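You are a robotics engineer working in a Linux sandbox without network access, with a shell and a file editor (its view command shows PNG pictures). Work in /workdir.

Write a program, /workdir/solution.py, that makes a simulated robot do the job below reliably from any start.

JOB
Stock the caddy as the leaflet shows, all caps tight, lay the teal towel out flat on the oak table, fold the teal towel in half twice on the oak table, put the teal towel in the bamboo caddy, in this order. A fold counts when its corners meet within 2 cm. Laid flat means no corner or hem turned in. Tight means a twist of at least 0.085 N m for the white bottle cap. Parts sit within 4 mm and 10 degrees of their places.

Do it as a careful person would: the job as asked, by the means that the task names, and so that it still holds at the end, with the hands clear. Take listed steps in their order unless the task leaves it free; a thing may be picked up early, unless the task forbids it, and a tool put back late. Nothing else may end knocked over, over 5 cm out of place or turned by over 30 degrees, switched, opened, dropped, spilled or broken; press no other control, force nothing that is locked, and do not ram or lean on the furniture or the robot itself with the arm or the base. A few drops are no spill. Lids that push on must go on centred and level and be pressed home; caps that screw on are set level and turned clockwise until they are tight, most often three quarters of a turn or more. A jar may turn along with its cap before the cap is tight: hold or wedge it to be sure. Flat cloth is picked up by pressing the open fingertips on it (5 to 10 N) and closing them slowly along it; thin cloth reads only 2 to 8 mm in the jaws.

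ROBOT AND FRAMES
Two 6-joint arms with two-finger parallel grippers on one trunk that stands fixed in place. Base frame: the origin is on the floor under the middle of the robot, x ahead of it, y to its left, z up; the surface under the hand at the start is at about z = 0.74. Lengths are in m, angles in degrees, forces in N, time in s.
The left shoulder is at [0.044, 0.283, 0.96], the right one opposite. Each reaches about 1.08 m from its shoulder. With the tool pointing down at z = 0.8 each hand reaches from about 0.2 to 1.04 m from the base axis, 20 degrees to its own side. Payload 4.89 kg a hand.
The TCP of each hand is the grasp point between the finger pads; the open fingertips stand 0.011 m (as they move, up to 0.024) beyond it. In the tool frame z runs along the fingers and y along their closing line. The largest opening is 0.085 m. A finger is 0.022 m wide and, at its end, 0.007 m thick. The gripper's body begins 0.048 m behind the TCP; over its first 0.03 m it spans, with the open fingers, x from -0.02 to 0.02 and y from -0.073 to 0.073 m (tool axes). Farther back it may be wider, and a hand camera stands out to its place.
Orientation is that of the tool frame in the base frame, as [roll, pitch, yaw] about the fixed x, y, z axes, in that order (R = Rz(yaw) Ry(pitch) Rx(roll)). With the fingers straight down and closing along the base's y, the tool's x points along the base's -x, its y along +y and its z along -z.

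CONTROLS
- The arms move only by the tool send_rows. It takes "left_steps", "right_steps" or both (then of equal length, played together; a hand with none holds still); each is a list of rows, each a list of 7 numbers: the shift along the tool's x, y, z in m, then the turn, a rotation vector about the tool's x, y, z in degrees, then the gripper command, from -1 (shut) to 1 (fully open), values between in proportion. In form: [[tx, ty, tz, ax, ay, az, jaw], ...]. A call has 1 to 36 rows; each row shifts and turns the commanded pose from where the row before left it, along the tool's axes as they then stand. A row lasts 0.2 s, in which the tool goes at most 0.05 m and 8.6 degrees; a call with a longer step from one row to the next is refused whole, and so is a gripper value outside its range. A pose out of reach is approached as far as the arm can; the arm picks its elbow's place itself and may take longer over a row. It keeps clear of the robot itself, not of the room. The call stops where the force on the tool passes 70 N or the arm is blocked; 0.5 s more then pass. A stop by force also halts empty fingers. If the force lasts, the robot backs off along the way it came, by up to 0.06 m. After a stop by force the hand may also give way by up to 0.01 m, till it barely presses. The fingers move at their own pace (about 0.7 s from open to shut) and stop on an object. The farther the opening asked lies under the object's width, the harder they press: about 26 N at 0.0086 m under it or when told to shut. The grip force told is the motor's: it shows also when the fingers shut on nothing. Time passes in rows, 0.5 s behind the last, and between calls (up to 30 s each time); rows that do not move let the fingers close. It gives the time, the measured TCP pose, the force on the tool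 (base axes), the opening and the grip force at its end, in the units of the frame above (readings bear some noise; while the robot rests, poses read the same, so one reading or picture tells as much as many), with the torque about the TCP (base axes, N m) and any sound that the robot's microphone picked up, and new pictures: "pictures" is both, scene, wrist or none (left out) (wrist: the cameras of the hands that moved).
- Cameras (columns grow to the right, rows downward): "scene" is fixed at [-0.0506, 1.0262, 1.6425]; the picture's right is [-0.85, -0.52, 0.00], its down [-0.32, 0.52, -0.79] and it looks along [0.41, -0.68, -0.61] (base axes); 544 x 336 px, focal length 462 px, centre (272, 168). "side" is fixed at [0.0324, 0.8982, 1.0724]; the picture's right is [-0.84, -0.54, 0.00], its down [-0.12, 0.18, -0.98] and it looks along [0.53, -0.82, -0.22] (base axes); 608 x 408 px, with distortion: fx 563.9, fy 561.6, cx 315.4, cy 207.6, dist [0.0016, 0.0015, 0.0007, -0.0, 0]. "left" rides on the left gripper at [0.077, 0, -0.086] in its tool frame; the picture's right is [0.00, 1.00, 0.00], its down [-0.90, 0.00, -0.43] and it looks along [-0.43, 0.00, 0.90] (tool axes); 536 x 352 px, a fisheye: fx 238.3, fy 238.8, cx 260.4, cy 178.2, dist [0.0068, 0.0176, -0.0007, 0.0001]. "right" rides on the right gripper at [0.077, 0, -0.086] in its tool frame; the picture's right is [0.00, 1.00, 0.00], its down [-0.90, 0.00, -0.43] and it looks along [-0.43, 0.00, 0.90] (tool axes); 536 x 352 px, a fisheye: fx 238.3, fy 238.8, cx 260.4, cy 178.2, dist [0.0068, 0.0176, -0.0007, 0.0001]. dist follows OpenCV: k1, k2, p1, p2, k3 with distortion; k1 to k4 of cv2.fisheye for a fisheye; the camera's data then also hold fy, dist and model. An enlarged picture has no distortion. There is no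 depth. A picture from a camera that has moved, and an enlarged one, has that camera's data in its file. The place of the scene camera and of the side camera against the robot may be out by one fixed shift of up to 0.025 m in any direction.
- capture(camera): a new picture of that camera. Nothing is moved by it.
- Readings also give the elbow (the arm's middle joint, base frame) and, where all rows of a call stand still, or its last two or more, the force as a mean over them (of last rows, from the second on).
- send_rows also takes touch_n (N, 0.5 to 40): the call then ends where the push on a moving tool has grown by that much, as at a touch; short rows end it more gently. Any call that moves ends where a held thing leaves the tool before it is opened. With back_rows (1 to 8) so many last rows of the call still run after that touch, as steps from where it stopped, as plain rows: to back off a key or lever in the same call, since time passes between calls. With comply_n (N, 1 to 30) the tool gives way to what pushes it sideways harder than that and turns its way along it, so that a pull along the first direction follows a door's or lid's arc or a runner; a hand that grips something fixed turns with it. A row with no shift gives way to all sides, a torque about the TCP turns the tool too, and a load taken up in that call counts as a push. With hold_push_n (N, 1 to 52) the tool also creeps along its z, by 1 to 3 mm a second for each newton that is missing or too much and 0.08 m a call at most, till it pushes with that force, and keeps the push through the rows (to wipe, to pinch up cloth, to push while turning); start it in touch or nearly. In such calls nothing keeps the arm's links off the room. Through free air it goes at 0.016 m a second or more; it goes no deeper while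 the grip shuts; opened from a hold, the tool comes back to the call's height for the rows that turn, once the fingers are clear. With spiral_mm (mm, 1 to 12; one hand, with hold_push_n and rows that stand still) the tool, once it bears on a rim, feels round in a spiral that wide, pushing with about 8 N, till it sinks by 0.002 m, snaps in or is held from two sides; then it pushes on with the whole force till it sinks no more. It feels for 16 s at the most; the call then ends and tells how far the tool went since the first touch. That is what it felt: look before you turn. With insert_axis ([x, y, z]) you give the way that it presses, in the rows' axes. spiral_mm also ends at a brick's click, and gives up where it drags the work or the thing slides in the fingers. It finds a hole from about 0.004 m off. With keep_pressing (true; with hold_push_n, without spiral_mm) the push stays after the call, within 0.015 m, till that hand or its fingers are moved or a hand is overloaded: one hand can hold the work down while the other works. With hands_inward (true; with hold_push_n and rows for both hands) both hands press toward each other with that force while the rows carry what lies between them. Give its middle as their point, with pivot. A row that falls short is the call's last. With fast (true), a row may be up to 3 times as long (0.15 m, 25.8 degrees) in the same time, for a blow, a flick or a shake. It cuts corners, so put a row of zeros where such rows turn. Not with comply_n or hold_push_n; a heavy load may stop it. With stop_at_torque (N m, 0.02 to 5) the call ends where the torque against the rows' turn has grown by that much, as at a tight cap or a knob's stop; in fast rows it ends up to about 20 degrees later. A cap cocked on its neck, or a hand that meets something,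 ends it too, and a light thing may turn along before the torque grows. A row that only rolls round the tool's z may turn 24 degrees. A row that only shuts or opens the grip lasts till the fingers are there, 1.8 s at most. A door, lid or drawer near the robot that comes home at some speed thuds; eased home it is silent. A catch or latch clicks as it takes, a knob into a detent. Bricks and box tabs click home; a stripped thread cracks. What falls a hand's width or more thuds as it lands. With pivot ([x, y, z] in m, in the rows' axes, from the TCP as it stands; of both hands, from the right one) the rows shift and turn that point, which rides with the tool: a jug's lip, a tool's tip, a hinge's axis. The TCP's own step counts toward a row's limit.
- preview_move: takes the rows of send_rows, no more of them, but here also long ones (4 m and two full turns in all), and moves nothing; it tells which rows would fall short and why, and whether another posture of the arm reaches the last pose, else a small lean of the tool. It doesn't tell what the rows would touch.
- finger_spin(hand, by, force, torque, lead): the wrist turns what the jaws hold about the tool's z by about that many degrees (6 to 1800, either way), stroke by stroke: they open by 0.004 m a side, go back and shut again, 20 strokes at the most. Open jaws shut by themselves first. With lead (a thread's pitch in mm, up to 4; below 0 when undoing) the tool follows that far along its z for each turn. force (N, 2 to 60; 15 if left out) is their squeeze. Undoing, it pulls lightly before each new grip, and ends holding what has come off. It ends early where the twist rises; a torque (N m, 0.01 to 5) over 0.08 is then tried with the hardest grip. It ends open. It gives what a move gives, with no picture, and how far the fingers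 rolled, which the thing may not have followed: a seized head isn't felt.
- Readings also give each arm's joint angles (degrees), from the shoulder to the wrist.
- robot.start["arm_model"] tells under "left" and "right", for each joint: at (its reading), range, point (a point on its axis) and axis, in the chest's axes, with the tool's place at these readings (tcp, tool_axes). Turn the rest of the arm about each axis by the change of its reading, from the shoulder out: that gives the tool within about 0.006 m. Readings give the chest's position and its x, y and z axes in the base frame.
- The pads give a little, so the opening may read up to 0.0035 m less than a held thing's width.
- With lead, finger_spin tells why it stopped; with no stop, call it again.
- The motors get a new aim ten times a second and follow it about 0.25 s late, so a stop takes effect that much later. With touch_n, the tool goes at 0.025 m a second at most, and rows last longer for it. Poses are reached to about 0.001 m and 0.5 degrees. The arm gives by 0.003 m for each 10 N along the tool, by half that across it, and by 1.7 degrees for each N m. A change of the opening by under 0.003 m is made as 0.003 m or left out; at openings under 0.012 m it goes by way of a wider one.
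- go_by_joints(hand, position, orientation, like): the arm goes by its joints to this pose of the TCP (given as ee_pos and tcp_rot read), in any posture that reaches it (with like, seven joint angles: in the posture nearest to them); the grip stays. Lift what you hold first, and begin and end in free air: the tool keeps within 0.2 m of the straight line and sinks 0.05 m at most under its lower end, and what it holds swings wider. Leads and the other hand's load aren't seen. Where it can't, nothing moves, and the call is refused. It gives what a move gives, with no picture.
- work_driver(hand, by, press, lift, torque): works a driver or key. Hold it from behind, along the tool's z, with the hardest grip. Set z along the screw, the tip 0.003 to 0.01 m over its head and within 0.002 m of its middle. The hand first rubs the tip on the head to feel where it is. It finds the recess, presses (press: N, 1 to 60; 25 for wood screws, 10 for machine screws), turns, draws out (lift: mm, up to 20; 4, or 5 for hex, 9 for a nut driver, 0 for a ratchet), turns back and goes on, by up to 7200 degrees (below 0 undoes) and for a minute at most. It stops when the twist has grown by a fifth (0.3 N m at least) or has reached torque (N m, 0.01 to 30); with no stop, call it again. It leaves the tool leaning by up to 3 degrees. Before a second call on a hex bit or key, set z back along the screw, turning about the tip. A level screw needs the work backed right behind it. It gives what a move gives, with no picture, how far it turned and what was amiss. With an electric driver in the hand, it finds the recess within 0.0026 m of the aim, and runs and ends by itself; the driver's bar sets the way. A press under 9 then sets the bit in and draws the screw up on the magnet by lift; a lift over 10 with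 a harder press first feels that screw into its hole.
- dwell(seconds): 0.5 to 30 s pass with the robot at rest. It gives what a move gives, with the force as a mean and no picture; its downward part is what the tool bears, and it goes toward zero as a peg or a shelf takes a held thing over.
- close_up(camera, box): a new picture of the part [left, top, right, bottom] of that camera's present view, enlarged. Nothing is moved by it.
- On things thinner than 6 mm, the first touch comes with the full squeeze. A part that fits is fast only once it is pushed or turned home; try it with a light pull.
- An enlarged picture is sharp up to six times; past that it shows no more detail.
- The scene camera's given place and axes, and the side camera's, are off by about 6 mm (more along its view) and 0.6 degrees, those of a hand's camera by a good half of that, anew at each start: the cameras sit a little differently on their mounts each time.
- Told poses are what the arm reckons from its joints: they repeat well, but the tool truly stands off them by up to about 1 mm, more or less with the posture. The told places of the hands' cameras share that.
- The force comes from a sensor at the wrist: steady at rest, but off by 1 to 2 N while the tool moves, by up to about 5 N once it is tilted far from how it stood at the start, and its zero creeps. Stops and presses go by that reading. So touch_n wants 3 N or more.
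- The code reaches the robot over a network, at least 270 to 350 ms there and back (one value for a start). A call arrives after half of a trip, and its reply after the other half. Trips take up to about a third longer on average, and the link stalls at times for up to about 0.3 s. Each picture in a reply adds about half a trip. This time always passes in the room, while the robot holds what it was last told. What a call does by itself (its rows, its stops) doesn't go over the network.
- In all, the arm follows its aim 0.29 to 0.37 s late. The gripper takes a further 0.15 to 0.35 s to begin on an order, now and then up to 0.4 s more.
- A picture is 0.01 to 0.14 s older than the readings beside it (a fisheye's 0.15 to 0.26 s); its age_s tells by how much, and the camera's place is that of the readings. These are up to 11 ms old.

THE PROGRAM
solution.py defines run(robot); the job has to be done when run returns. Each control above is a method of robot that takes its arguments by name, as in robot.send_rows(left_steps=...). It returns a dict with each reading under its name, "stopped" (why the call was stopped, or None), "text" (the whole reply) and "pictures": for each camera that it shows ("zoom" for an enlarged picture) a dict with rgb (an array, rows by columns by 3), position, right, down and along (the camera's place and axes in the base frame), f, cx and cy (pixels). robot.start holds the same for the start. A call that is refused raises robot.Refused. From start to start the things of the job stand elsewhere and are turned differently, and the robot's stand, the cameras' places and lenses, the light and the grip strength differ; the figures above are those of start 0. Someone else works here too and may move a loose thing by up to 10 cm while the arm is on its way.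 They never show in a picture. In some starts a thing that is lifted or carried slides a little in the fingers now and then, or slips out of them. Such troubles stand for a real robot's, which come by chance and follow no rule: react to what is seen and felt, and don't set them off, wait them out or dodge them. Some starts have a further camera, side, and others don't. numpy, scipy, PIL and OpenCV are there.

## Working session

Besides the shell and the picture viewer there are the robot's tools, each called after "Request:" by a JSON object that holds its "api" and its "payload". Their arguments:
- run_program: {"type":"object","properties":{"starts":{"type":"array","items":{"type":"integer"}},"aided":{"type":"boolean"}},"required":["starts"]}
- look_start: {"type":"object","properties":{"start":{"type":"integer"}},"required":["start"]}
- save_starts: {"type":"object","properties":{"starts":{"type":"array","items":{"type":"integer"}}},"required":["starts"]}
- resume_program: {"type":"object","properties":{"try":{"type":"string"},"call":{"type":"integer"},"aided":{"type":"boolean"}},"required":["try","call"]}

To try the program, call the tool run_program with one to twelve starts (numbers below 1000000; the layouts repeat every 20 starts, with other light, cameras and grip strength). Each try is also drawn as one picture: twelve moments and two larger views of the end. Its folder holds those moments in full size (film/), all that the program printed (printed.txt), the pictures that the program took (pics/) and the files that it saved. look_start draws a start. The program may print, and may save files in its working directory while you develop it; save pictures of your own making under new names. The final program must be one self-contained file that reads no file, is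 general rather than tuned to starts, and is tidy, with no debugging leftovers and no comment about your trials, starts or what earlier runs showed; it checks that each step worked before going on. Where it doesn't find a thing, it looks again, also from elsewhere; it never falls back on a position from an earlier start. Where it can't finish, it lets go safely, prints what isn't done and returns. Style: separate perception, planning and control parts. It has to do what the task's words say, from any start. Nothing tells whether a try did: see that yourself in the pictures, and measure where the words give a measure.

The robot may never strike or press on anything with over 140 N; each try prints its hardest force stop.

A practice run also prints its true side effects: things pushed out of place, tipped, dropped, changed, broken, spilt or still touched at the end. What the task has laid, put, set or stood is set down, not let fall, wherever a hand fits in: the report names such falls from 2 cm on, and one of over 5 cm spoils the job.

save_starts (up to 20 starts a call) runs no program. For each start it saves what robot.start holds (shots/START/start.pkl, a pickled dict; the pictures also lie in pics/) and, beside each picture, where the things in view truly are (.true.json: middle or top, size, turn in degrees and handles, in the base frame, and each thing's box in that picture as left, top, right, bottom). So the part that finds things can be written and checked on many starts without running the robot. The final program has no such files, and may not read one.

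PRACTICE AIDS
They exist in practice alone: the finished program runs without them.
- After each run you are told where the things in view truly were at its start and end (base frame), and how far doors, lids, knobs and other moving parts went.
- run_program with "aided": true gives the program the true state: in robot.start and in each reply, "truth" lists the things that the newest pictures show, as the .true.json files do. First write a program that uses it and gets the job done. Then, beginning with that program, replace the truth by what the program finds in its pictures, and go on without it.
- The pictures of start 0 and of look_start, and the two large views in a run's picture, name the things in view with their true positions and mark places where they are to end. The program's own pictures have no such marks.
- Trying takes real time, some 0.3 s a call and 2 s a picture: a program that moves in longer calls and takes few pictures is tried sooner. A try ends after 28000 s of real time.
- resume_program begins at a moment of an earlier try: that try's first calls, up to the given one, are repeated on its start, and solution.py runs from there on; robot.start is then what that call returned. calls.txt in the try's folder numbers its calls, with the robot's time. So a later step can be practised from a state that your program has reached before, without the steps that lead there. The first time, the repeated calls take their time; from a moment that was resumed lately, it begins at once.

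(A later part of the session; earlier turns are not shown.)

```bash
cd /workdir && cat src/f_plan.py src/c_partz.py
```

```text
# ======================================================================================
# Planning: the parts
# ======================================================================================

SHOULDERS = {"left": np.array([0.06, 0.42]), "right": np.array([0.06, -0.42])}
TRAVEL_Z = TABLE_Z + 0.17   # the empty hand clears everything on and in the caddy


@dataclass
class Scene:
    """What is known of the table. `feet` holds the parts that are not in the hand."""
    caddy: Caddy
    table: TableMap = None
    towel: np.ndarray = None
    first_views: list = None
    feet: dict = field(default_factory=dict)

    def others(self, *parts):
        return [(part, foot) for part, foot in self.feet.items() if part not in parts]

    def in_caddy(self, part):
        return part in self.feet and self.caddy.gap(self.feet[part][:2]) == 0

    def home(self, part):
        """Where the part's foot belongs."""
        body, seat = SEATS.get(part, (part, 0))
        return vec(self.caddy.pocket(body), CADDY_FLOOR_Z + seat)

    def headroom(self, points):
        """How high the lowest of the points stands over the table or the tray's floor."""
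        return np.min(points[:, 2] - np.where(self.caddy.gap(points[:, :2]) > 0, TABLE_Z, CADDY_FLOOR_Z))

    def clearance(self, points, skip=()):
        """The least gap between the points and the things, all but the parts in `skip`."""
        xy, z = points[..., :2], points[..., 2]
        grid = self.table.grid
        over_clutter = (z - grid.read(self.table.heights, xy)) / 3
        gaps = [np.hypot(self.caddy.gap(xy) + self.caddy.within_tray(xy), np.maximum(z - CADDY_TOP_Z, 0)),
                np.maximum(grid.read(self.table.thing_gap, xy), over_clutter)]
        for part, foot in self.others(*skip):
            aside = dist(xy, foot[:2]) - part.radius
            gaps.append(np.hypot(np.maximum(aside, 0), np.maximum(z - foot[2] - part.height, 0)))
        return np.min(gaps)


def hand_points(opening):
    """Points on the outside of the fingers, the gripper's body and the camera, in the tool's frame."""
    half, tip = opening / 2, tip_length(opening)
    knuckle = max(0.062, half + 0.031)
    sections = [(0.011, half + 0.008, tip), (0.011, half + 0.012, tip - 0.02), (0.013, half + 0.018, tip - 0.04),
                (0.02, knuckle, -0.048), (0.02, knuckle, -0.078), (0.02, 0.03, -0.05), (0.04, 0.04, -0.09),
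                (0.05, 0.05, -0.14), (0.05, 0.05, -0.2), (0.06, 0.06, -0.29)]
    points = [(sx * x, sy * y, z) for x, y, z in sections for sx in (-1, 0, 1) for sy in (-1, 1)]
    points += [(x, y, -0.068) for x in (0.05, 0.075, 0.10) for y in (-0.025, 0, 0.025)]
    return np.array(points)


def approach_opening(part):
    return min(part.grip_width + 0.024, 0.084)


def grasp_pose(part, foot, yaw, pitch):
    """The tool's pose whose pads meet the part where an upright hand's would."""
    axes = downward(yaw, pitch)
    pad = tip_length(part.grip_width) - 0.008
    lift = part.grip_height - pad + 0.008 * np.sin(np.radians(pitch))
    return foot + vec(0, 0, lift) - pad * axes[:, 2], axes


def grasp_options(scene, part, foot, pitch):
    """Yaws at which to take the part with this pitch, the roomiest and handiest first."""
    points = hand_points(approach_opening(part))
    handy = bearing(foot[:2] - SHOULDERS["left"]) if pitch else 0.0
    options = []
    for yaw in np.arange(-120, 121, 7.5):
        position, axes = grasp_pose(part, foot, yaw, pitch)
        room = scene.clearance(position + points @ axes.T, skip=(part,))
        if room > 0.002 and abs(wrap(yaw - handy)) <= (60 if pitch else 120):
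            options.append((min(room, 0.022) - 0.006 * abs(wrap(yaw - handy)) / 90, yaw))
    return [yaw for _, yaw in sorted(options, reverse=True)]


def placing_yaw(scene, hold, foot, skip=()):
    """The yaw at which the hand has the most room to set the held part down there and let go."""
    points = hand_points(hold.part.grip_width + 0.014)

    def merit(yaw):
        position, axes = hold.pose_for(foot, yaw)
        return min(scene.clearance(position + points @ axes.T, skip), 0.022) - 0.002 * abs(yaw) / 90

    yaws = wrap(scene.caddy.yaw + np.arange(0, 360, 90.0))
    return max(yaws[np.abs(yaws) < 125], key=merit)


def carrying_path(scene, hold, start, goal):
    """Poses that bring the held part from one pose to over another, rising only as things on the way demand."""
    cloud = np.vstack([hand_points(hold.part.grip_width), hold.points])
    stations = np.linspace(*(vec(position, yaw_of(axes), pitch_of(axes)) for position, axes in (start, goal)), 25)
    heights = []
    for x, y, _, yaw, pitch in stations:
        points = cloud @ downward(yaw, pitch).T + (x, y, 0)
        levels = TABLE_Z - points[:, 2].min() + np.arange(0.015, 0.136, 0.005)
        heights.append(next((z for z in levels if scene.clearance(points + (0, 0, z)) >= 0.0145), levels[-1]))
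    heights = np.maximum.accumulate(ndimage.maximum_filter1d(heights, 9))
    heights = np.maximum(heights, np.maximum(stations[:, 2], stations[0, 2]) + 0.015)
    return [(vec(x, y, z), downward(yaw, pitch)) for (x, y, _, yaw, pitch), z in zip(stations[::4], heights[::4])]


def spare_place(scene, part, near, room=0.05):
    """A place on the table with this much room round it, within the left hand's reach, to set the part down."""
    grid = scene.table.grid
    gaps = [scene.table.thing_gap, scene.table.edge_gap + room - 0.05, scene.caddy.gap(grid.xy),
            dist(grid.xy, scene.towel) + room - 0.22]
    gaps += [dist(grid.xy, foot[:2]) - other.radius for other, foot in scene.others(part)]
    reach = dist(grid.xy, SHOULDERS["left"])
    merit = np.minimum(np.min(gaps, axis=0) - part.radius, room) - 0.05 * dist(grid.xy, near[:2])
    merit[(reach < 0.33) | (reach > 0.76) | (grid.xy[..., 0] < 0.36)] = -1
    return at_height(grid.xy.reshape(-1, 2)[merit.argmax()], TABLE_Z)


def jamming_path(caddy, position, axes, lean):
    """Poses that tip the gripped bottle toward the tray, over the rim of its foot, which slides back a little."""
    toward = -caddy.axes[0]
    rim = vec(position[:2] + BOTTLE.radius * toward, CADDY_FLOOR_Z)
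    return [(rim + tip @ (position - rim) - vec(0.0022 * toward, 0), tip @ axes)
            for tip in (leaned(toward, lean / 2), leaned(toward, lean))]


# ======================================================================================
# Planning: standing a fallen part up again
# ======================================================================================

PITCHES = (-40, 45)   # between these the camera stays off the table


def wrist_is_high(position, axes):
    """Whether the links of the left wrist stay over the tallest of the parts."""
    wrist = position - 0.242 * axes[:, 2]
    inward = vec(unit(SHOULDERS["left"] - wrist[:2]), 0)
    link = unit(vec(0, 0, inward @ axes[:, 2]) - axes[2, 2] * inward)
    return wrist[2] + 0.1 * min(link[2], 0) > TABLE_Z + 0.175


def circling_poses(scene, middle):
    """Poses from which the camera sees a place aslant, from several sides."""
    poses = [(vec(middle[:2] - 0.04 * heading(yaw), TRAVEL_Z), downward(yaw)) for yaw in (-125, -45, 45, 125)]
    return [(position, axes) for position, axes in poses
            if scene.clearance(position + hand_points(0.085) @ axes.T) > 0.01]


def righting_grasps(scene, part, lie):
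    """Ways to take a fallen part across its middle, as (pose, hold, tilt with which it can then be set down).

    Those that stand it up at once come first; the others turn it by what they can.
    """
    level = abs(lie.axis[2]) > 0.98
    yaws = np.arange(-150, 151, 15.0) if level else wrap(bearing(lie.axis) + vec(0, 180))
    options = []
    for yaw, pitch in itertools.product(yaws[np.abs(yaws) < 165], np.arange(-30, 46, 15)):
        axes = downward(yaw, pitch)
        upright = wrap(pitch - bearing(vec(lie.axis[2], lie.axis[:2] @ heading(yaw))))
        tilt = next(tilt for tilt in (0, 90, -90, 180) if PITCHES[0] - 8 < wrap(upright + tilt) < PITCHES[1] + 8)
        for depth in (0.010, 0.007, 0.004, 0.001):
            position = lie.middle + (depth - tip_length(part.grip_width)) * axes[:, 2]
            points = position + np.vstack([hand_points(part.grip_width + gap) for gap in (0, 0.008, 0.016)]) @ axes.T
            room = scene.clearance(points)
            if room > 0.001 + abs(pitch) / 15000 and scene.headroom(points) > 0.001 and wrist_is_high(position, axes):
                foot = (lie.middle - position) @ axes - part.height / 2 * downward(0, upright)[2]
                merit = min(room, 0.012) + depth - (abs(pitch) + abs(yaw) / 10) / 9000 - abs(tilt) / 900
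                options.append((merit, (position, axes), Hold(part, foot, upright), tilt))
                break
    return [option[1:] for option in sorted(options, key=lambda option: -option[0])]


def setting_down_poses(scene, hold, tilt, spot):
    """Poses that set the held part down with this tilt, and leave room to take it again leaning, the best first."""
    pitch = np.clip(wrap(hold.pitch + tilt), *PITCHES)
    middle, options = hold.foot + hold.part.height / 2 * downward(0, hold.pitch)[2], []
    for yaw in np.arange(-157.5, 158, 15):
        axes, next_yaw = downward(yaw, pitch), wrap(yaw + 180 * (tilt < 0))
        position = vec(spot[:2] - (axes @ middle)[:2], TABLE_Z - (hold.points @ axes[2]).min())
        poses = [(position, axes)] + [(position, downward(next_yaw, PITCHES[1]))] * (tilt != 0)
        if abs(next_yaw) < 150 and all(wrist_is_high(*pose) for pose in poses):
            hand = hand_points(hold.part.grip_width + 0.016)
            room = min(scene.clearance(position + hand @ axes.T) for position, axes in poses)
            reach = min(reach_margin("left", *pose) for pose in poses)
            options.append((min(room, 0.03) + min(reach, 0.06) - abs(yaw) / 30000, poses[0]))
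    return [pose for _, pose in sorted(options, key=lambda option: -option[0])]
# ======================================================================================
# Perception: a part that has fallen
# ======================================================================================

def colour_centre(views, earlier, part, grid, allowed):
    """The middle of the largest body of space that has newly taken the part's colour in all the views, or None."""
    points = np.array([at_height(grid.xy, TABLE_Z + z) for z in np.arange(0.006, 0.085, grid.cell)])
    seen = np.array([view.sees(points) for view in views])
    now, before = (np.array([colour_match(view, part.flank[0], view.sample(points)) for view in group])
                   for group in (views, earlier))
    votes = allowed * ramp(np.sum(now * (1 - before) * seen, 0) / np.maximum(seen.sum(0), 2.5), 0.4, 1.0) ** 2
    peak = points.reshape(-1, 3)[ndimage.uniform_filter(votes, round(2 * part.radius / grid.cell)).argmax()]
    weights = votes * (dist(points, peak) < max(0.6 * part.height, part.radius))
    return np.tensordot(weights, points, 3) / weights.sum() - vec(0, 0, 0.008) if weights.sum() > 5 else None


def disc_centre(views, part, grid, allowed, standing):
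    """The middle of the best match for the part's top face at any height, or None."""
    found = [item for z in (TABLE_Z, CADDY_FLOOR_Z, 0.76, CADDY_TOP_Z, 0.79, CADDY_FLOOR_Z + JAR.height - 0.004)
             for item in search_part(views, part, grid, allowed, standing, z)[:1]]
    return max(found, key=lambda item: item[0])[1] + vec(0, 0, part.height / 2) if found else None


def frames_about(axes):
    across = unit(np.cross(axes, (0.6, 0.8, 0.01)))
    return np.stack([across, np.cross(axes, across), axes], -2)


class Skin:
    """Points all over a part's surface and on its rims, about its middle."""

    def __init__(self, part):
        profile = np.array([(0, 0), *part.profile, (0, part.height)])
        steps, rims = np.diff(profile, axis=0), np.add(part.rims, 1)
        counts = np.ceil(np.linalg.norm(steps, axis=1) / (0.2 * np.sqrt(part.radius * part.height))).astype(int)
        bands = np.repeat(steps / counts[:, None], counts, axis=0)
        places = np.cumsum(bands, axis=0) - bands / 2
        self.points, self.rims = (revolved(flat - (0, part.height / 2)) for flat in (places, profile[rims]))
        self.normals = revolved(-left_of(unit(bands)))
        self.rim_sides = [revolved(-left_of(unit(steps[rims - k]))) for k in (0, 1)]
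        self.edges = np.vstack([self.points, self.rims])
        self.tangents = np.vstack([revolved(unit(bands)), unit(np.cross(self.rims, (0, 0, 1)))])
        areas = np.repeat(places[:, 0] * np.linalg.norm(bands, axis=1), 24)
        self.weights = 2 * areas / areas.sum() * (part is not LID)
        self.tints = np.where(self.points[:, 2:] + part.height / 2 < part.flank[1], part.flank[0], part.tint)

    def marks(self, view, middles, axes, blur):
        """How well the picture's colours, and its edges within so many pixels, show the part in each of these poses."""
        frames = frames_about(axes)
        eyes = np.einsum("nij,nj->ni", frames, view.position - middles)
        ranges = np.linalg.norm(eyes, axis=1)

        def facing(points, normals):
            return (eyes @ normals.T - np.sum(points * normals, -1)) / ranges[:, None]

        def turned(pose, local):
            return np.einsum("ni,nij->nj", local, frames[pose])

        front = facing(self.points, self.normals)
        pose, k = np.nonzero(front > 0.1)
        match = colour_match(view, self.tints[k], view.sample(middles[pose] + turned(pose, self.points[k])))
        colour = np.bincount(pose, (2 * match - 1) * front[pose, k] * self.weights[k]) * (ranges.mean() / ranges) ** 2
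        pose, k = np.nonzero(np.hstack([(np.abs(front) < 0.13) & (np.abs(self.normals[:, 2]) < 0.9),
                                        np.maximum(*(facing(self.rims, side) for side in self.rim_sides)) > 0]))
        points = middles[pose] + turned(pose, self.edges[k])
        normals = blur * unit(np.cross(turned(pose, self.tangents[k]), points - view.position))
        step = np.linalg.norm(view.contrast(points[:, None], normals[:, None])[:, 0], axis=-1)
        return colour + np.bincount(pose, step / (step + 0.15)) / np.bincount(pose)


def hollowness(views, part, middle, outward):
    """Above zero if the closure's end that faces this way is darker within than on its rim; zero if it is not seen."""
    circle = heading(np.arange(0, 360, 10)) @ frames_about(outward)[:2]
    rings = middle + outward * part.height / 2 + np.linspace(0.6, 0.95, 8)[:, None, None] * part.radius * circle
    shades = [np.median(view.sample(rings).mean(-1), axis=1) + 5
              for view in views if unit(view.position - middle) @ outward > 0.25]
    return np.mean([np.max(shade / np.minimum.accumulate(shade)) - 1.1 for shade in shades] or 0)


def fit_lie(views, part, middle):
    """How the part lies near this place, and a mark for the fit. Many guesses are varied, and the best kept."""
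    skin, random = Skin(part), np.random.default_rng(0)
    middles, axes = np.tile(middle, (40, 1)), unit(random.normal(size=(40, 3)))
    for spread, kept in zip(np.geomspace(1.2, 0.05, 10), (40, 30, 20, 15, 10, 8, 6, 4, 2, 1)):
        noise = spread * random.normal(size=(2, len(axes), 840 // len(axes), 3))
        noise[:, :, 0] = 0
        flips = np.where(np.arange(noise.shape[2]) % 4 == 3, -1, 1)[:, None]
        middles, axes = middles[:, None] + 0.006 * noise[0], unit(axes[:, None] * flips + 0.35 * noise[1])
        marks = np.mean([skin.marks(view, middles.reshape(-1, 3), axes.reshape(-1, 3), 1 + 3 * spread)
                         for view in views], axis=0).reshape(axes.shape[:2])
        marks += 0.04 * ramp(np.abs(wrap(Lie(middles, axes).tilt, 90)), 15, 0)   # most come to rest level
        best = np.argsort(-marks.max(1))[:kept]
        middles, axes = (guesses[best, marks[best].argmax(1)] for guesses in (middles, axes))
    middle, axis = middles[0], axes[0]
    if part in CLOSURES:
        axis = min(axis, -axis, key=lambda outward: hollowness(views, part, middle, outward))
    return Lie(middle, axis), marks.max()
```

```bash
cd /workdir && cat src/h_ctrl.py src/k_run.py; cat dev/dbg.py; cat st.sh lg.sh
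```

```text
# ======================================================================================
# Control
# ======================================================================================

class Rig:
    """The two arms, their grippers and their cameras."""

    def __init__(self, robot):
        self.robot, self.state = robot, dict(robot.start)
        self.aims = {hand: 0.0 if self.squeeze(hand) > 5 else self.width(hand) for hand in SHOULDERS}
        self.mounts = {}
        self.stopped = None

    def position(self, hand):
        return np.array(self.state[hand + "_ee_pos"])

    def axes(self, hand):
        return Rotation.from_euler("xyz", self.state[hand + "_tcp_rot"], degrees=True).as_matrix()

    def width(self, hand):
        return self.state[hand + "_grip_width"]

    def squeeze(self, hand):
        return self.state[hand + "_gripper_force"]

    def look(self, hand):
        reply = self.robot.capture(camera=hand)
        self.state.update(reply)
        picture = reply["pictures"][hand]
        mount = self.mounts.setdefault(hand, Mount(picture, self.position(hand)))
        return View(picture, self.position(hand), self.axes(hand), self.width(hand), mount)

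    def _jaw(self, opening):
        return float(np.clip(opening / 0.0425 - 1, -1, 1))

    def _rows(self, paths, step, spin):
        """Rows through each hand's poses, in step with one another; and the poses where they end.

        A pose is (position, axes), with None for what stays. The yaw never passes 180 degrees, where the wrist ends.
        """
        poses = {hand: (self.position(hand), self.axes(hand)) for hand in paths}
        rows = {hand: [] for hand in paths}
        for goals in zip(*paths.values()):
            legs, count = {}, 1
            for hand, (position, axes) in zip(paths, goals):
                start, start_axes = poses[hand]
                position, axes = start if position is None else position, start_axes if axes is None else axes
                swing = yaw_of(axes) - yaw_of(start_axes)
                tilt = Rotation.from_matrix(start_axes.T @ turn((0, 0, 1), -swing) @ axes).as_rotvec(degrees=True)
                legs[hand] = (start, start_axes, position - start, swing, tilt)
                count = max(count, dist(position, start) / step, (abs(swing) + np.linalg.norm(tilt)) / spin)
            count = int(np.ceil(count))
            for hand, (start, start_axes, shift, swing, tilt) in legs.items():
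                before = start_axes
                for share in np.arange(1, count + 1) / count:
                    after = turn((0, 0, 1), swing * share) @ start_axes @ turn(tilt, share)
                    rotation = Rotation.from_matrix(before.T @ after).as_rotvec(degrees=True)
                    rows[hand].append(vec(shift / count @ before, rotation, self._jaw(self.aims[hand])).tolist())
                    before = after
                poses[hand] = (start + shift, before)
        return rows, poses

    def _send(self, rows, **options):
        for first in range(0, max(map(len, rows.values())), 36):
            reply = self.robot.send_rows(**{hand + "_steps": steps[first:first + 36] for hand, steps in rows.items()},
                                         pictures="none", **options)
            self.state.update(reply)
            self.stopped = reply["stopped"]
            if self.stopped:
                break

    def try_move(self, paths, opening=None, step=0.045, spin=8.0, settle=0, **options):
        """Moves the hands through their poses; tells whether they arrived."""
        if opening is not None:
            self.aims.update(dict.fromkeys(paths, opening))
        rows, ends = self._rows(paths, step, spin)
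        for hand in rows:
            rows[hand] += [[0.0] * 6 + [self._jaw(self.aims[hand])]] * settle
        self._send(rows, **options)
        if not self.stopped and 0.004 < self._miss(ends) < 0.02:
            # An arm that was pressing on something ends short by as much as it had given.
            self._send(self._rows({hand: [end] for hand, end in ends.items()}, step, spin)[0], **options)
        return not self.stopped and self._miss(ends) < 0.008

    def _miss(self, poses):
        """How far the hands stand from these poses; a turn counts as the shift it gives a point 0.08 m away."""
        return max(max(dist(self.position(hand), position),
                       0.08 * Rotation.from_matrix(self.axes(hand).T @ axes).magnitude())
                   for hand, (position, axes) in poses.items())

    def move(self, paths, **options):
        if not self.try_move(paths, **options):
            raise Setback(self.stopped or "a pose was out of reach")

    def reaches(self, paths):
        rows, _ = self._rows(paths, step=0.2, spin=45)
        reply = self.robot.preview_move(**{hand + "_steps": steps for hand, steps in rows.items()})
        return "fall short" not in reply["text"]

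    def grip(self, hands, opening, stages=1, **options):
        self.aims.update(dict.fromkeys(hands, opening))
        self._send({hand: [[0.0] * 6 + [self._jaw(width)]
                           for width in np.linspace(self.width(hand), opening, stages + 1)[1:]]
                    for hand in hands}, **options)

    def press(self, hands, force, rows=3, **options):
        """Pushes along the tools with this force."""
        self._send({hand: [[0.0] * 6 + [self._jaw(self.aims[hand])]] * rows for hand in hands},
                   hold_push_n=force, **options)

    def roll(self, hand, degrees, spin, **options):
        """Turns the tool about its own axis, clockwise from behind; gives how far it went."""
        count, before = int(np.ceil(abs(degrees) / spin)), yaw_of(self.axes(hand))
        self._send({hand: [[0, 0, 0, 0, 0, float(degrees / count), self._jaw(self.aims[hand])]] * count}, **options)
        return before - yaw_of(self.axes(hand))

    def raised(self, hand, z):
        """The hand's pose at this height, if that is higher than it stands."""
        return at_height(self.position(hand), max(z, self.position(hand)[2])), None

    def travel(self, goals, **options):
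        """Brings empty hands to their poses over the top of everything."""
        if options.get("opening") is not None and any(self.position(hand)[2] < TRAVEL_Z - 0.02 for hand in goals):
            self.move({hand: [self.raised(hand, TRAVEL_Z)] for hand in goals})
        self.move({hand: [self.raised(hand, TRAVEL_Z), (at_height(position, max(position[2], TRAVEL_Z)), axes),
                          (position, None)] for hand, (position, axes) in goals.items()}, **options)


# ======================================================================================
# The job
# ======================================================================================

def withdraw(rig, worker):
    """Sets down whatever is still held, opens the hands and takes them clear."""
    try:
        if worker:
            worker.recover()
    except (Setback, rig.robot.Refused) as problem:
        print("setback:", problem)
    rig.grip(SIDES, 0.085)
    rig.try_move({hand: [rig.raised(hand, TRAVEL_Z + 0.05), PARKED[hand]] for hand in SIDES})


def run(robot):
    rig, worker = Rig(robot), None
    to_do = ["stock the caddy", "lay the towel flat, fold it twice and put it in the caddy"]
    try:
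        scene = persist(lambda: survey(rig), 2)
        worker = Stocker(rig, scene)
        worker.stock()
        del to_do[0]
        worker = TowelHandler(rig, scene)
        persist(worker.fold_and_stow, 4, worker.recover)
        worker = None
        print("done")
    except (Setback, robot.Refused) as problem:
        print(f"not done: {'; '.join(to_do)} ({problem})")
    withdraw(rig, worker)
import builtins, time as _time, pickle as _pickle
np.set_printoptions(precision=4, suppress=True, linewidth=200)
_LOG=[None]; _TRUTH={}; _VIEWS=[]; _T0=_time.time()
_N={'brush':'face brush','jar':'cotton pad jar','bottle':'micellar water bottle','cover':'brush cover','lid':'bamboo jar lid','cap':'white bottle cap'}
def log(*a):
    if _LOG[0] is None: _LOG[0]=open('log.txt','a')
    builtins.print(*a,file=_LOG[0],flush=True)
def print(*a): log('PRINT',*a); builtins.print(*a)
class _Robot:
    def __init__(s,r): s.r=r; s.start=r.start; s.Refused=r.Refused; s.n=0; s._truth(r.start)
    def _truth(s,rep):
        for t in rep.get('truth',[]) or []: _TRUTH[t['name']+('_top' if 'top' in t else '')]=t
    def __getattr__(s,name):
        def call(**k):
            rep=getattr(s.r,name)(**k); s.n+=1; s._truth(rep)
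            if name=='preview_move':
                if 'fall short' in rep['text']: log(s.n,'preview',rep['text'][:160].replace('\n',' '))
            elif name=='capture': log(s.n,'look',k['camera'])
            elif name!='close_up':
                hs=[h for h in('left','right') if h+'_steps' in k or k.get('hand')==h]
                o=' '.join(f'{a}={v}' for a,v in k.items() if 'steps' not in a and a!='pictures')
                log(s.n,'t%.0f'%rep['t'],*[f"{h[0]} {np.array(rep[h+'_ee_pos'])} y{wrap(rep[h+'_tcp_rot'][2]-180):.0f} F{rep[h+'_ft_force']} T{rep[h+'_wrist_torque'][2]} w{rep[h+'_grip_width']} g{rep[h+'_gripper_force']}" for h in hs],o,'STOP:'+rep['stopped'][:110] if rep['stopped'] else '',
                    *[l[:150] for l in rep['text'].split('\n') if l and not l.startswith(('left','right','t:','chest','stopped'))])
            return rep
        return call
def _wrap(owner,name,after=None,before=None):
    f=getattr(owner,name) if isinstance(owner,type) else globals()[name]
    def g(*a,**k):
        if before: before(*a,**k)
        r=f(*a,**k)
        if after: after(r,*a,**k)
        return r
    setattr(owner,name,g) if isinstance(owner,type) else globals().__setitem__(name,g)
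def _tp(part):
    t=_TRUTH.get(_N[part.name]); return (np.array(t['centre']),t['tilt']) if t else (np.zeros(3),0)
def _keep(r,rig,hand): _VIEWS.append((rig.robot.n,hand,r.picture,r.tool_pos,r.tool_rot,r.opening,r.mount.lever,r.mount.error.copy(),list(rig.state.get('truth',[]) or [])))
_wrap(Rig,'look',_keep)
def _hold(r,view,part,foot):
    c,tilt=_tp(part); log('   SLIDE',part.name,'%.1f'%(1000*r),'true off',((foot+vec(0,0,part.height/2)-c)*1000).round(1),tilt)
_wrap(None,'slide_in_jaws',_hold)
_wrap(Stocker,'twist_cap',lambda r,s,z,lean:(log('   TWIST',lean,r),_rel(r,s)),before=lambda s,*a:_rel(0,s))
def _refit(r,s,view,part,*a):
    f=s.scene.feet[part]; log('   PART',part.name,f,'moved %.4f'%r,'err',((f-_tp(part)[0])[:2]*1000).round(1),'like',likeness(view,part,f,s.scene.others(part)))
_wrap(Stocker,'refit_part',_refit)
def _cad(r,views,*a,**k):
    t=_TRUTH.get('bamboo caddy',dict(centre=[0,0,0],yaw=0)); log('   CADDY err',((r[0].middle-t['centre'][:2])*1000).round(1),'%.1f'%wrap(r[0].yaw-90-t['yaw']),'share %.2f'%r[1],(views[0].mount.error*1000).round(1) if k.get('calibrate') else '')
_wrap(None,'fit_caddy',_cad)
def _sp(r,views,part,*a,**k): log('   SEARCH',part.name,len(views),[('%.2f'%m,f[:2].round(3).tolist()) for m,f in r[:2]])
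_wrap(None,'search_part',_sp)
def _fp(r,views,part,foot,window,standing=()):
    if foot[2]>TABLE_Z+0.005: log('   INCADDY',part.name,r,'err',((r-_tp(part)[0])[:2]*1000).round(1),'like',likeness(views[0],part,r,standing))
_wrap(None,'fit_part',_fp)
def _rel(r,s):
    s.rig.look('left'); b,c=[_TRUTH.get(_N[k],dict(yaw=0,foot_top_z=0)) for k in('bottle','cap')]; log('   CAPREL',b['yaw'],wrap(c['yaw']-b['yaw']),c['foot_top_z'])
for _n in('stand','push_on','screw_on','recover','set_aside'): _wrap(Stocker,_n,before=lambda s,*a,_n=_n:log('==',_n,*[p.name for p in a]))
_wrap(Stocker,'press_top',lambda r,*a:log('   PROUD %.4f'%r))
_wrap(Stocker,'choose_grasp',lambda r,*a:log('   GRASP',r))
_wrap(None,'carrying_path',lambda r,sc,h,*a:log('   CARRY',[round(1000*((p+h.points@ax.T)[:,2].min()-TABLE_Z)) for p,ax in r]))
def _lie(r,views,part,middle):
    c,t=_tp(part); log('   LIE',part.name,len(views),'guess',_mm(middle-c),'err',_mm(r[0].middle-c),'tilt %.0f/%d'%(r[0].tilt,t),'m %.2f'%r[1],c,'az %.0f'%bearing(r[0].axis))
_wrap(None,'fit_lie',_lie)
_wrap(None,'righting_grasps',lambda r,*a:log('   RIGHTING',len(r),[(round(yaw_of(p[1])),round(pitch_of(p[1])),t) for p,h,t in r[:4]]))
_wrap(None,'setting_down_poses',lambda r,*a:log('   SETDOWN',a[-1],[(round(yaw_of(p[1])),round(pitch_of(p[1]))) for p in r[:4]]))
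_wrap(Stocker,'retrieve',lambda r,s,p:log('   RETRIEVED',p.name,s.scene.feet[p],_tp(p)),before=lambda s,p:log('== retrieve',p.name))
def _tc():
    t=_TRUTH.get('teal towel'); return (np.array(t['own_corners']),t['lies_open']) if t else (np.zeros((4,3)),0)
_PIC=[]
def _outl(r,o,view,middle,half,z):
    c,lo=_tc(); g=Grid.around(middle,min(half,0.27),0.0015); im=np.ascontiguousarray(view.sample(at_height(g.xy,z))[::-1,::-1].clip(0,255).astype(np.uint8))
    h=min(half,0.27); px=lambda p:(int(round((middle[1]+h-p[1])/0.0015)),int(round((middle[0]+h-p[0])/0.0015)))
    for p in c: cv2.circle(im,px(p),2,(255,255,0),-1)
    for k in o.corners: cv2.putText(im,'%.1f'%k.doubt,px(k.point),0,0.4,(0,0,0),1)
    cv2.putText(im,'%.2f/%.2f'%(o.area/0.09,lo),(4,14),0,0.5,(255,255,255),1)
    _PIC.append((im,px)); cv2.imwrite('o%02d.png'%len(_PIC),im[...,::-1])
    log('   OUTLINE',len(_PIC),'area %.3f'%(o.area/0.09),'open',lo,'whole',o.whole,'flat',o.flat_corners() is not None,c.tolist())
_wrap(Outline,'__init__',_outl)
def _pin(s,pinches,*a,**k):
    if not _PIC: return
    im,px=_PIC[-1]
    for h,p in pinches.items():
        d=p.opening/2*heading(p.yaw+90); cv2.line(im,px(p.point-d),px(p.point+d),(255,0,0) if h=='right' else (0,0,255),2)
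    cv2.imwrite('o%02d.png'%len(_PIC),im[...,::-1])
_wrap(TowelHandler,'pinch',before=_pin)
for _n in('pull','spread','recover','fold_first','fold_second','stow','fetch','shake_out'):
    if hasattr(TowelHandler,_n): _wrap(TowelHandler,_n,before=lambda s,*a,_n=_n:log('==',_n,a[-1] if _n in('pull','spread') else ''))
def _spread(c): return max(dist(a[:2],b[:2]) for a in c for b in c)
_mm=lambda x:str((np.array(x)*1000).round().astype(int).tolist()).replace(' ','')
_H=[None]
_wrap(TowelHandler,'__init__',lambda r,s,*a:_H.__setitem__(0,s))
def _fits(r,f,o,b):
    s=_H[0]; c,_=_tc(); sides=dist(b,np.roll(b,-1,0)); tail=['box',_mm(sides),'f%.2f r%.3f'%(o.area/sides[::2].mean()/sides[1::2].mean(),o.roughness),'ok' if r else 'NO']
    if f is STRIP:
        L,R=c[_ID[:2]],c[_ID[2:]]; tag='FOLD1'; log('  ',tag,'L',_mm(L[1]-L[0]),'R',_mm(R[1]-R[0]),*tail)
    else:
        tag='FOLD2' if f is SQUARE else 'STOW'; c=c[np.array(_ID)[[0,1,3,2]]]; way=unit(b[0]+b[1]-b[2]-b[3])
        log('  ',tag,'spread %.0f/%.0f'%(1000*_spread(c),1000*max(dist(a,b) for a in c for b in c)),_mm(np.c_[(c[1:,:2]-c[0,:2])@np.array([-left_of(way),way]).T,c[1:,2]-c[0,2]]),*tail,
            *(['mid',_mm((b.mean(0)-s.scene.caddy.place(TRAY[0]))@s.scene.caddy.axes.T)] if tag!='FOLD2' else []))
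    _zoom(s,b,tag)
_wrap(Fold,'fits',_fits)
def _pl(r,s,hand,pinch,layers,*a): log('   LAYERS',layers,r,_W[0],a)
_W=[0]; _wrap(TowelHandler,'pinch',lambda r,s,p,*a,**k:_W.__setitem__(0,[(s.rig.width(h),s.rig.squeeze(h)) for h in p])); _wrap(TowelHandler,'pinch_layers',_pl)
def _hang(r,s,hands):
    if _HANG[0] and s.rig.position('left')[2]>TABLE_Z+0.15:
        _HANG[0]=0; s.rig.look('right'); c,_=_tc(); L,R=c[_ID[:2]],c[_ID[2:]]; log('   HANG',_mm(c[_ID,2]-TABLE_Z))
def _pinched(r,s,p,*a,**k):
    if _HANG[0] and len(p)==2:
        o=[]
        for h,ids in(('left',_ID[:2]),('right',_ID[2:])):
            v=s.rig.look(h); c,_=_tc(); o.append(_mm(c[ids,0]-s.rig.position(h)[0]))
        log('   PINCHED',*o,_W[0],'regrip',_RG[0]); _RG[0]=0
_RG=[0]; _wrap(Rig,'grip',lambda r,s,h,o,**k:_RG.__setitem__(0,_RG[0]+(o==0.02)*(_HANG[0])))
_HANG=[0];  _wrap(TowelHandler,'fold_first',before=lambda *a:_HANG.__setitem__(0,1))
def _zoom(s,b,tag):
    v=_LAST[0]; p=v.project(at_height(b,TABLE_Z+0.015)); lo=np.maximum(p.min(0)-15,0); hi=np.minimum(p.max(0)+15,(535,351))
    try: z=s.rig.robot.close_up(camera=_CAM[0],box=[int(x) for x in(*lo,*hi)])['pictures']['zoom']
    except Exception as e: log('zoom',e); return
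    cv2.imwrite('z%s_%d.png'%(tag,len(_PIC)),z['rgb'][...,::-1]); _VIEWS.append((s.rig.robot.n,'zoom'+tag,z,v.tool_pos,v.tool_rot,v.opening,v.mount.lever,v.mount.error.copy(),list(_TRUTH.values())))
_LAST=[None]; _ID=[0,1,2,3]
def _ids(s,seen):
    c,_=_tc(); log('   FLAT err',_mm([p-c[dist(c[:,:2],p).argmin(),:2] for p in seen]),'sides',_mm(dist(seen,np.roll(seen,-1,0)))); o=np.argsort(-c[:,1]).reshape(2,2); _ID[:]=[int(k) for h in o for k in h[np.argsort(-c[h,0])]]
_wrap(TowelHandler,'fold_first',before=_ids)
_CAM=['right']; _wrap(Rig,'look',lambda r,rig,h:(_LAST.__setitem__(0,r),_CAM.__setitem__(0,h)))
_wrap(None,'corner_near',lambda r,v,e,*a:log('   CORNER',r,'vs expected',((r-e)*1000).round(),'vs true',min((((r-c[:2])*1000).round().tolist() for c in _tc()[0]),key=np.linalg.norm)))
_wrap(None,'doubling_path',lambda r,*a:log('   FOLDLEAN %.0f'%np.degrees(np.arccos(-r['left'][-1][1][2,2]))))
_wrap(None,'work_spot',lambda r,*a:log('   SPOT',r))
_wrap(None,'spreading_options',lambda r,*a:log('   OPTS',[('%.2f'%c,w) for c,p,w in r[:4]]))
_CL=[1,None]
def _clear(rig,paths,*a,**k):
    if _H[0] is None: return
    sc=_H[0].scene
    for h,ps in paths.items():
        p0,ax=rig.position(h),rig.axes(h)
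        for p,a_ in ps:
            p=p0 if p is None else p; ax=ax if a_ is None else a_
            for t in(0.5,1):
                pts=p0+t*(p-p0)+hand_points(rig.aims[h])@ax.T
                c=min(np.hypot(np.maximum(dist(pts[:,:2],f[:2])-q.radius,0),np.maximum(pts[:,2]-f[2]-q.height,0)).min() for q,f in sc.others())
                if c<_CL[0]: _CL[:]=[c,(rig.robot.n,h,p.round(3))]
            p0=p
_wrap(Rig,'try_move',before=_clear)
_run=run
def run(robot):
    try: _run(_Robot(robot))
    except Exception:
        import traceback; log(traceback.format_exc()); builtins.print(traceback.format_exc()[-300:])
    finally:
        _pickle.dump(_VIEWS,open('views.pkl','wb')); log('   CLEAR %.3f'%_CL[0],_CL[1]); log('real %.0f s'%(_time.time()-_T0))
        for k,t in _TRUTH.items():
            if k in _N.values(): log('END',k,t['centre'],t['tilt'],t['foot_top_z'])
#!/bin/bash
# st.sh RUN pattern width
for d in runs/$1_start*; do echo "${d#*_start}: $(grep -c '== spread\|== pull' $d/log.txt) moves"; grep -E "${2:-FOLD|STOW|PRINT|Error}" $d/log.txt | sed -E 's/ +/ /g' | cut -c1-${3:-200}; done
#!/bin/bash
# lg.sh RUN_START [from to width]
f=$1; [ -f "$f" ] || f=$(ls -d runs/*_start$1* | tail -1)/log.txt
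sed -E 's/ +/ /g; s/STOP:stopped in row ([0-9]+) \((left|right) hand\): the force on the tool ch[^;]*/TOUCH/; s/np.float64//g; s/array//g; s/(\.[0-9]{4})[0-9]+/\1/g; s/hold_push_n/push/; s/touch_n/tch/' "$f" | sed -n "${2:-1},${3:-\$}p" | cut -c1-${4:-170}
```

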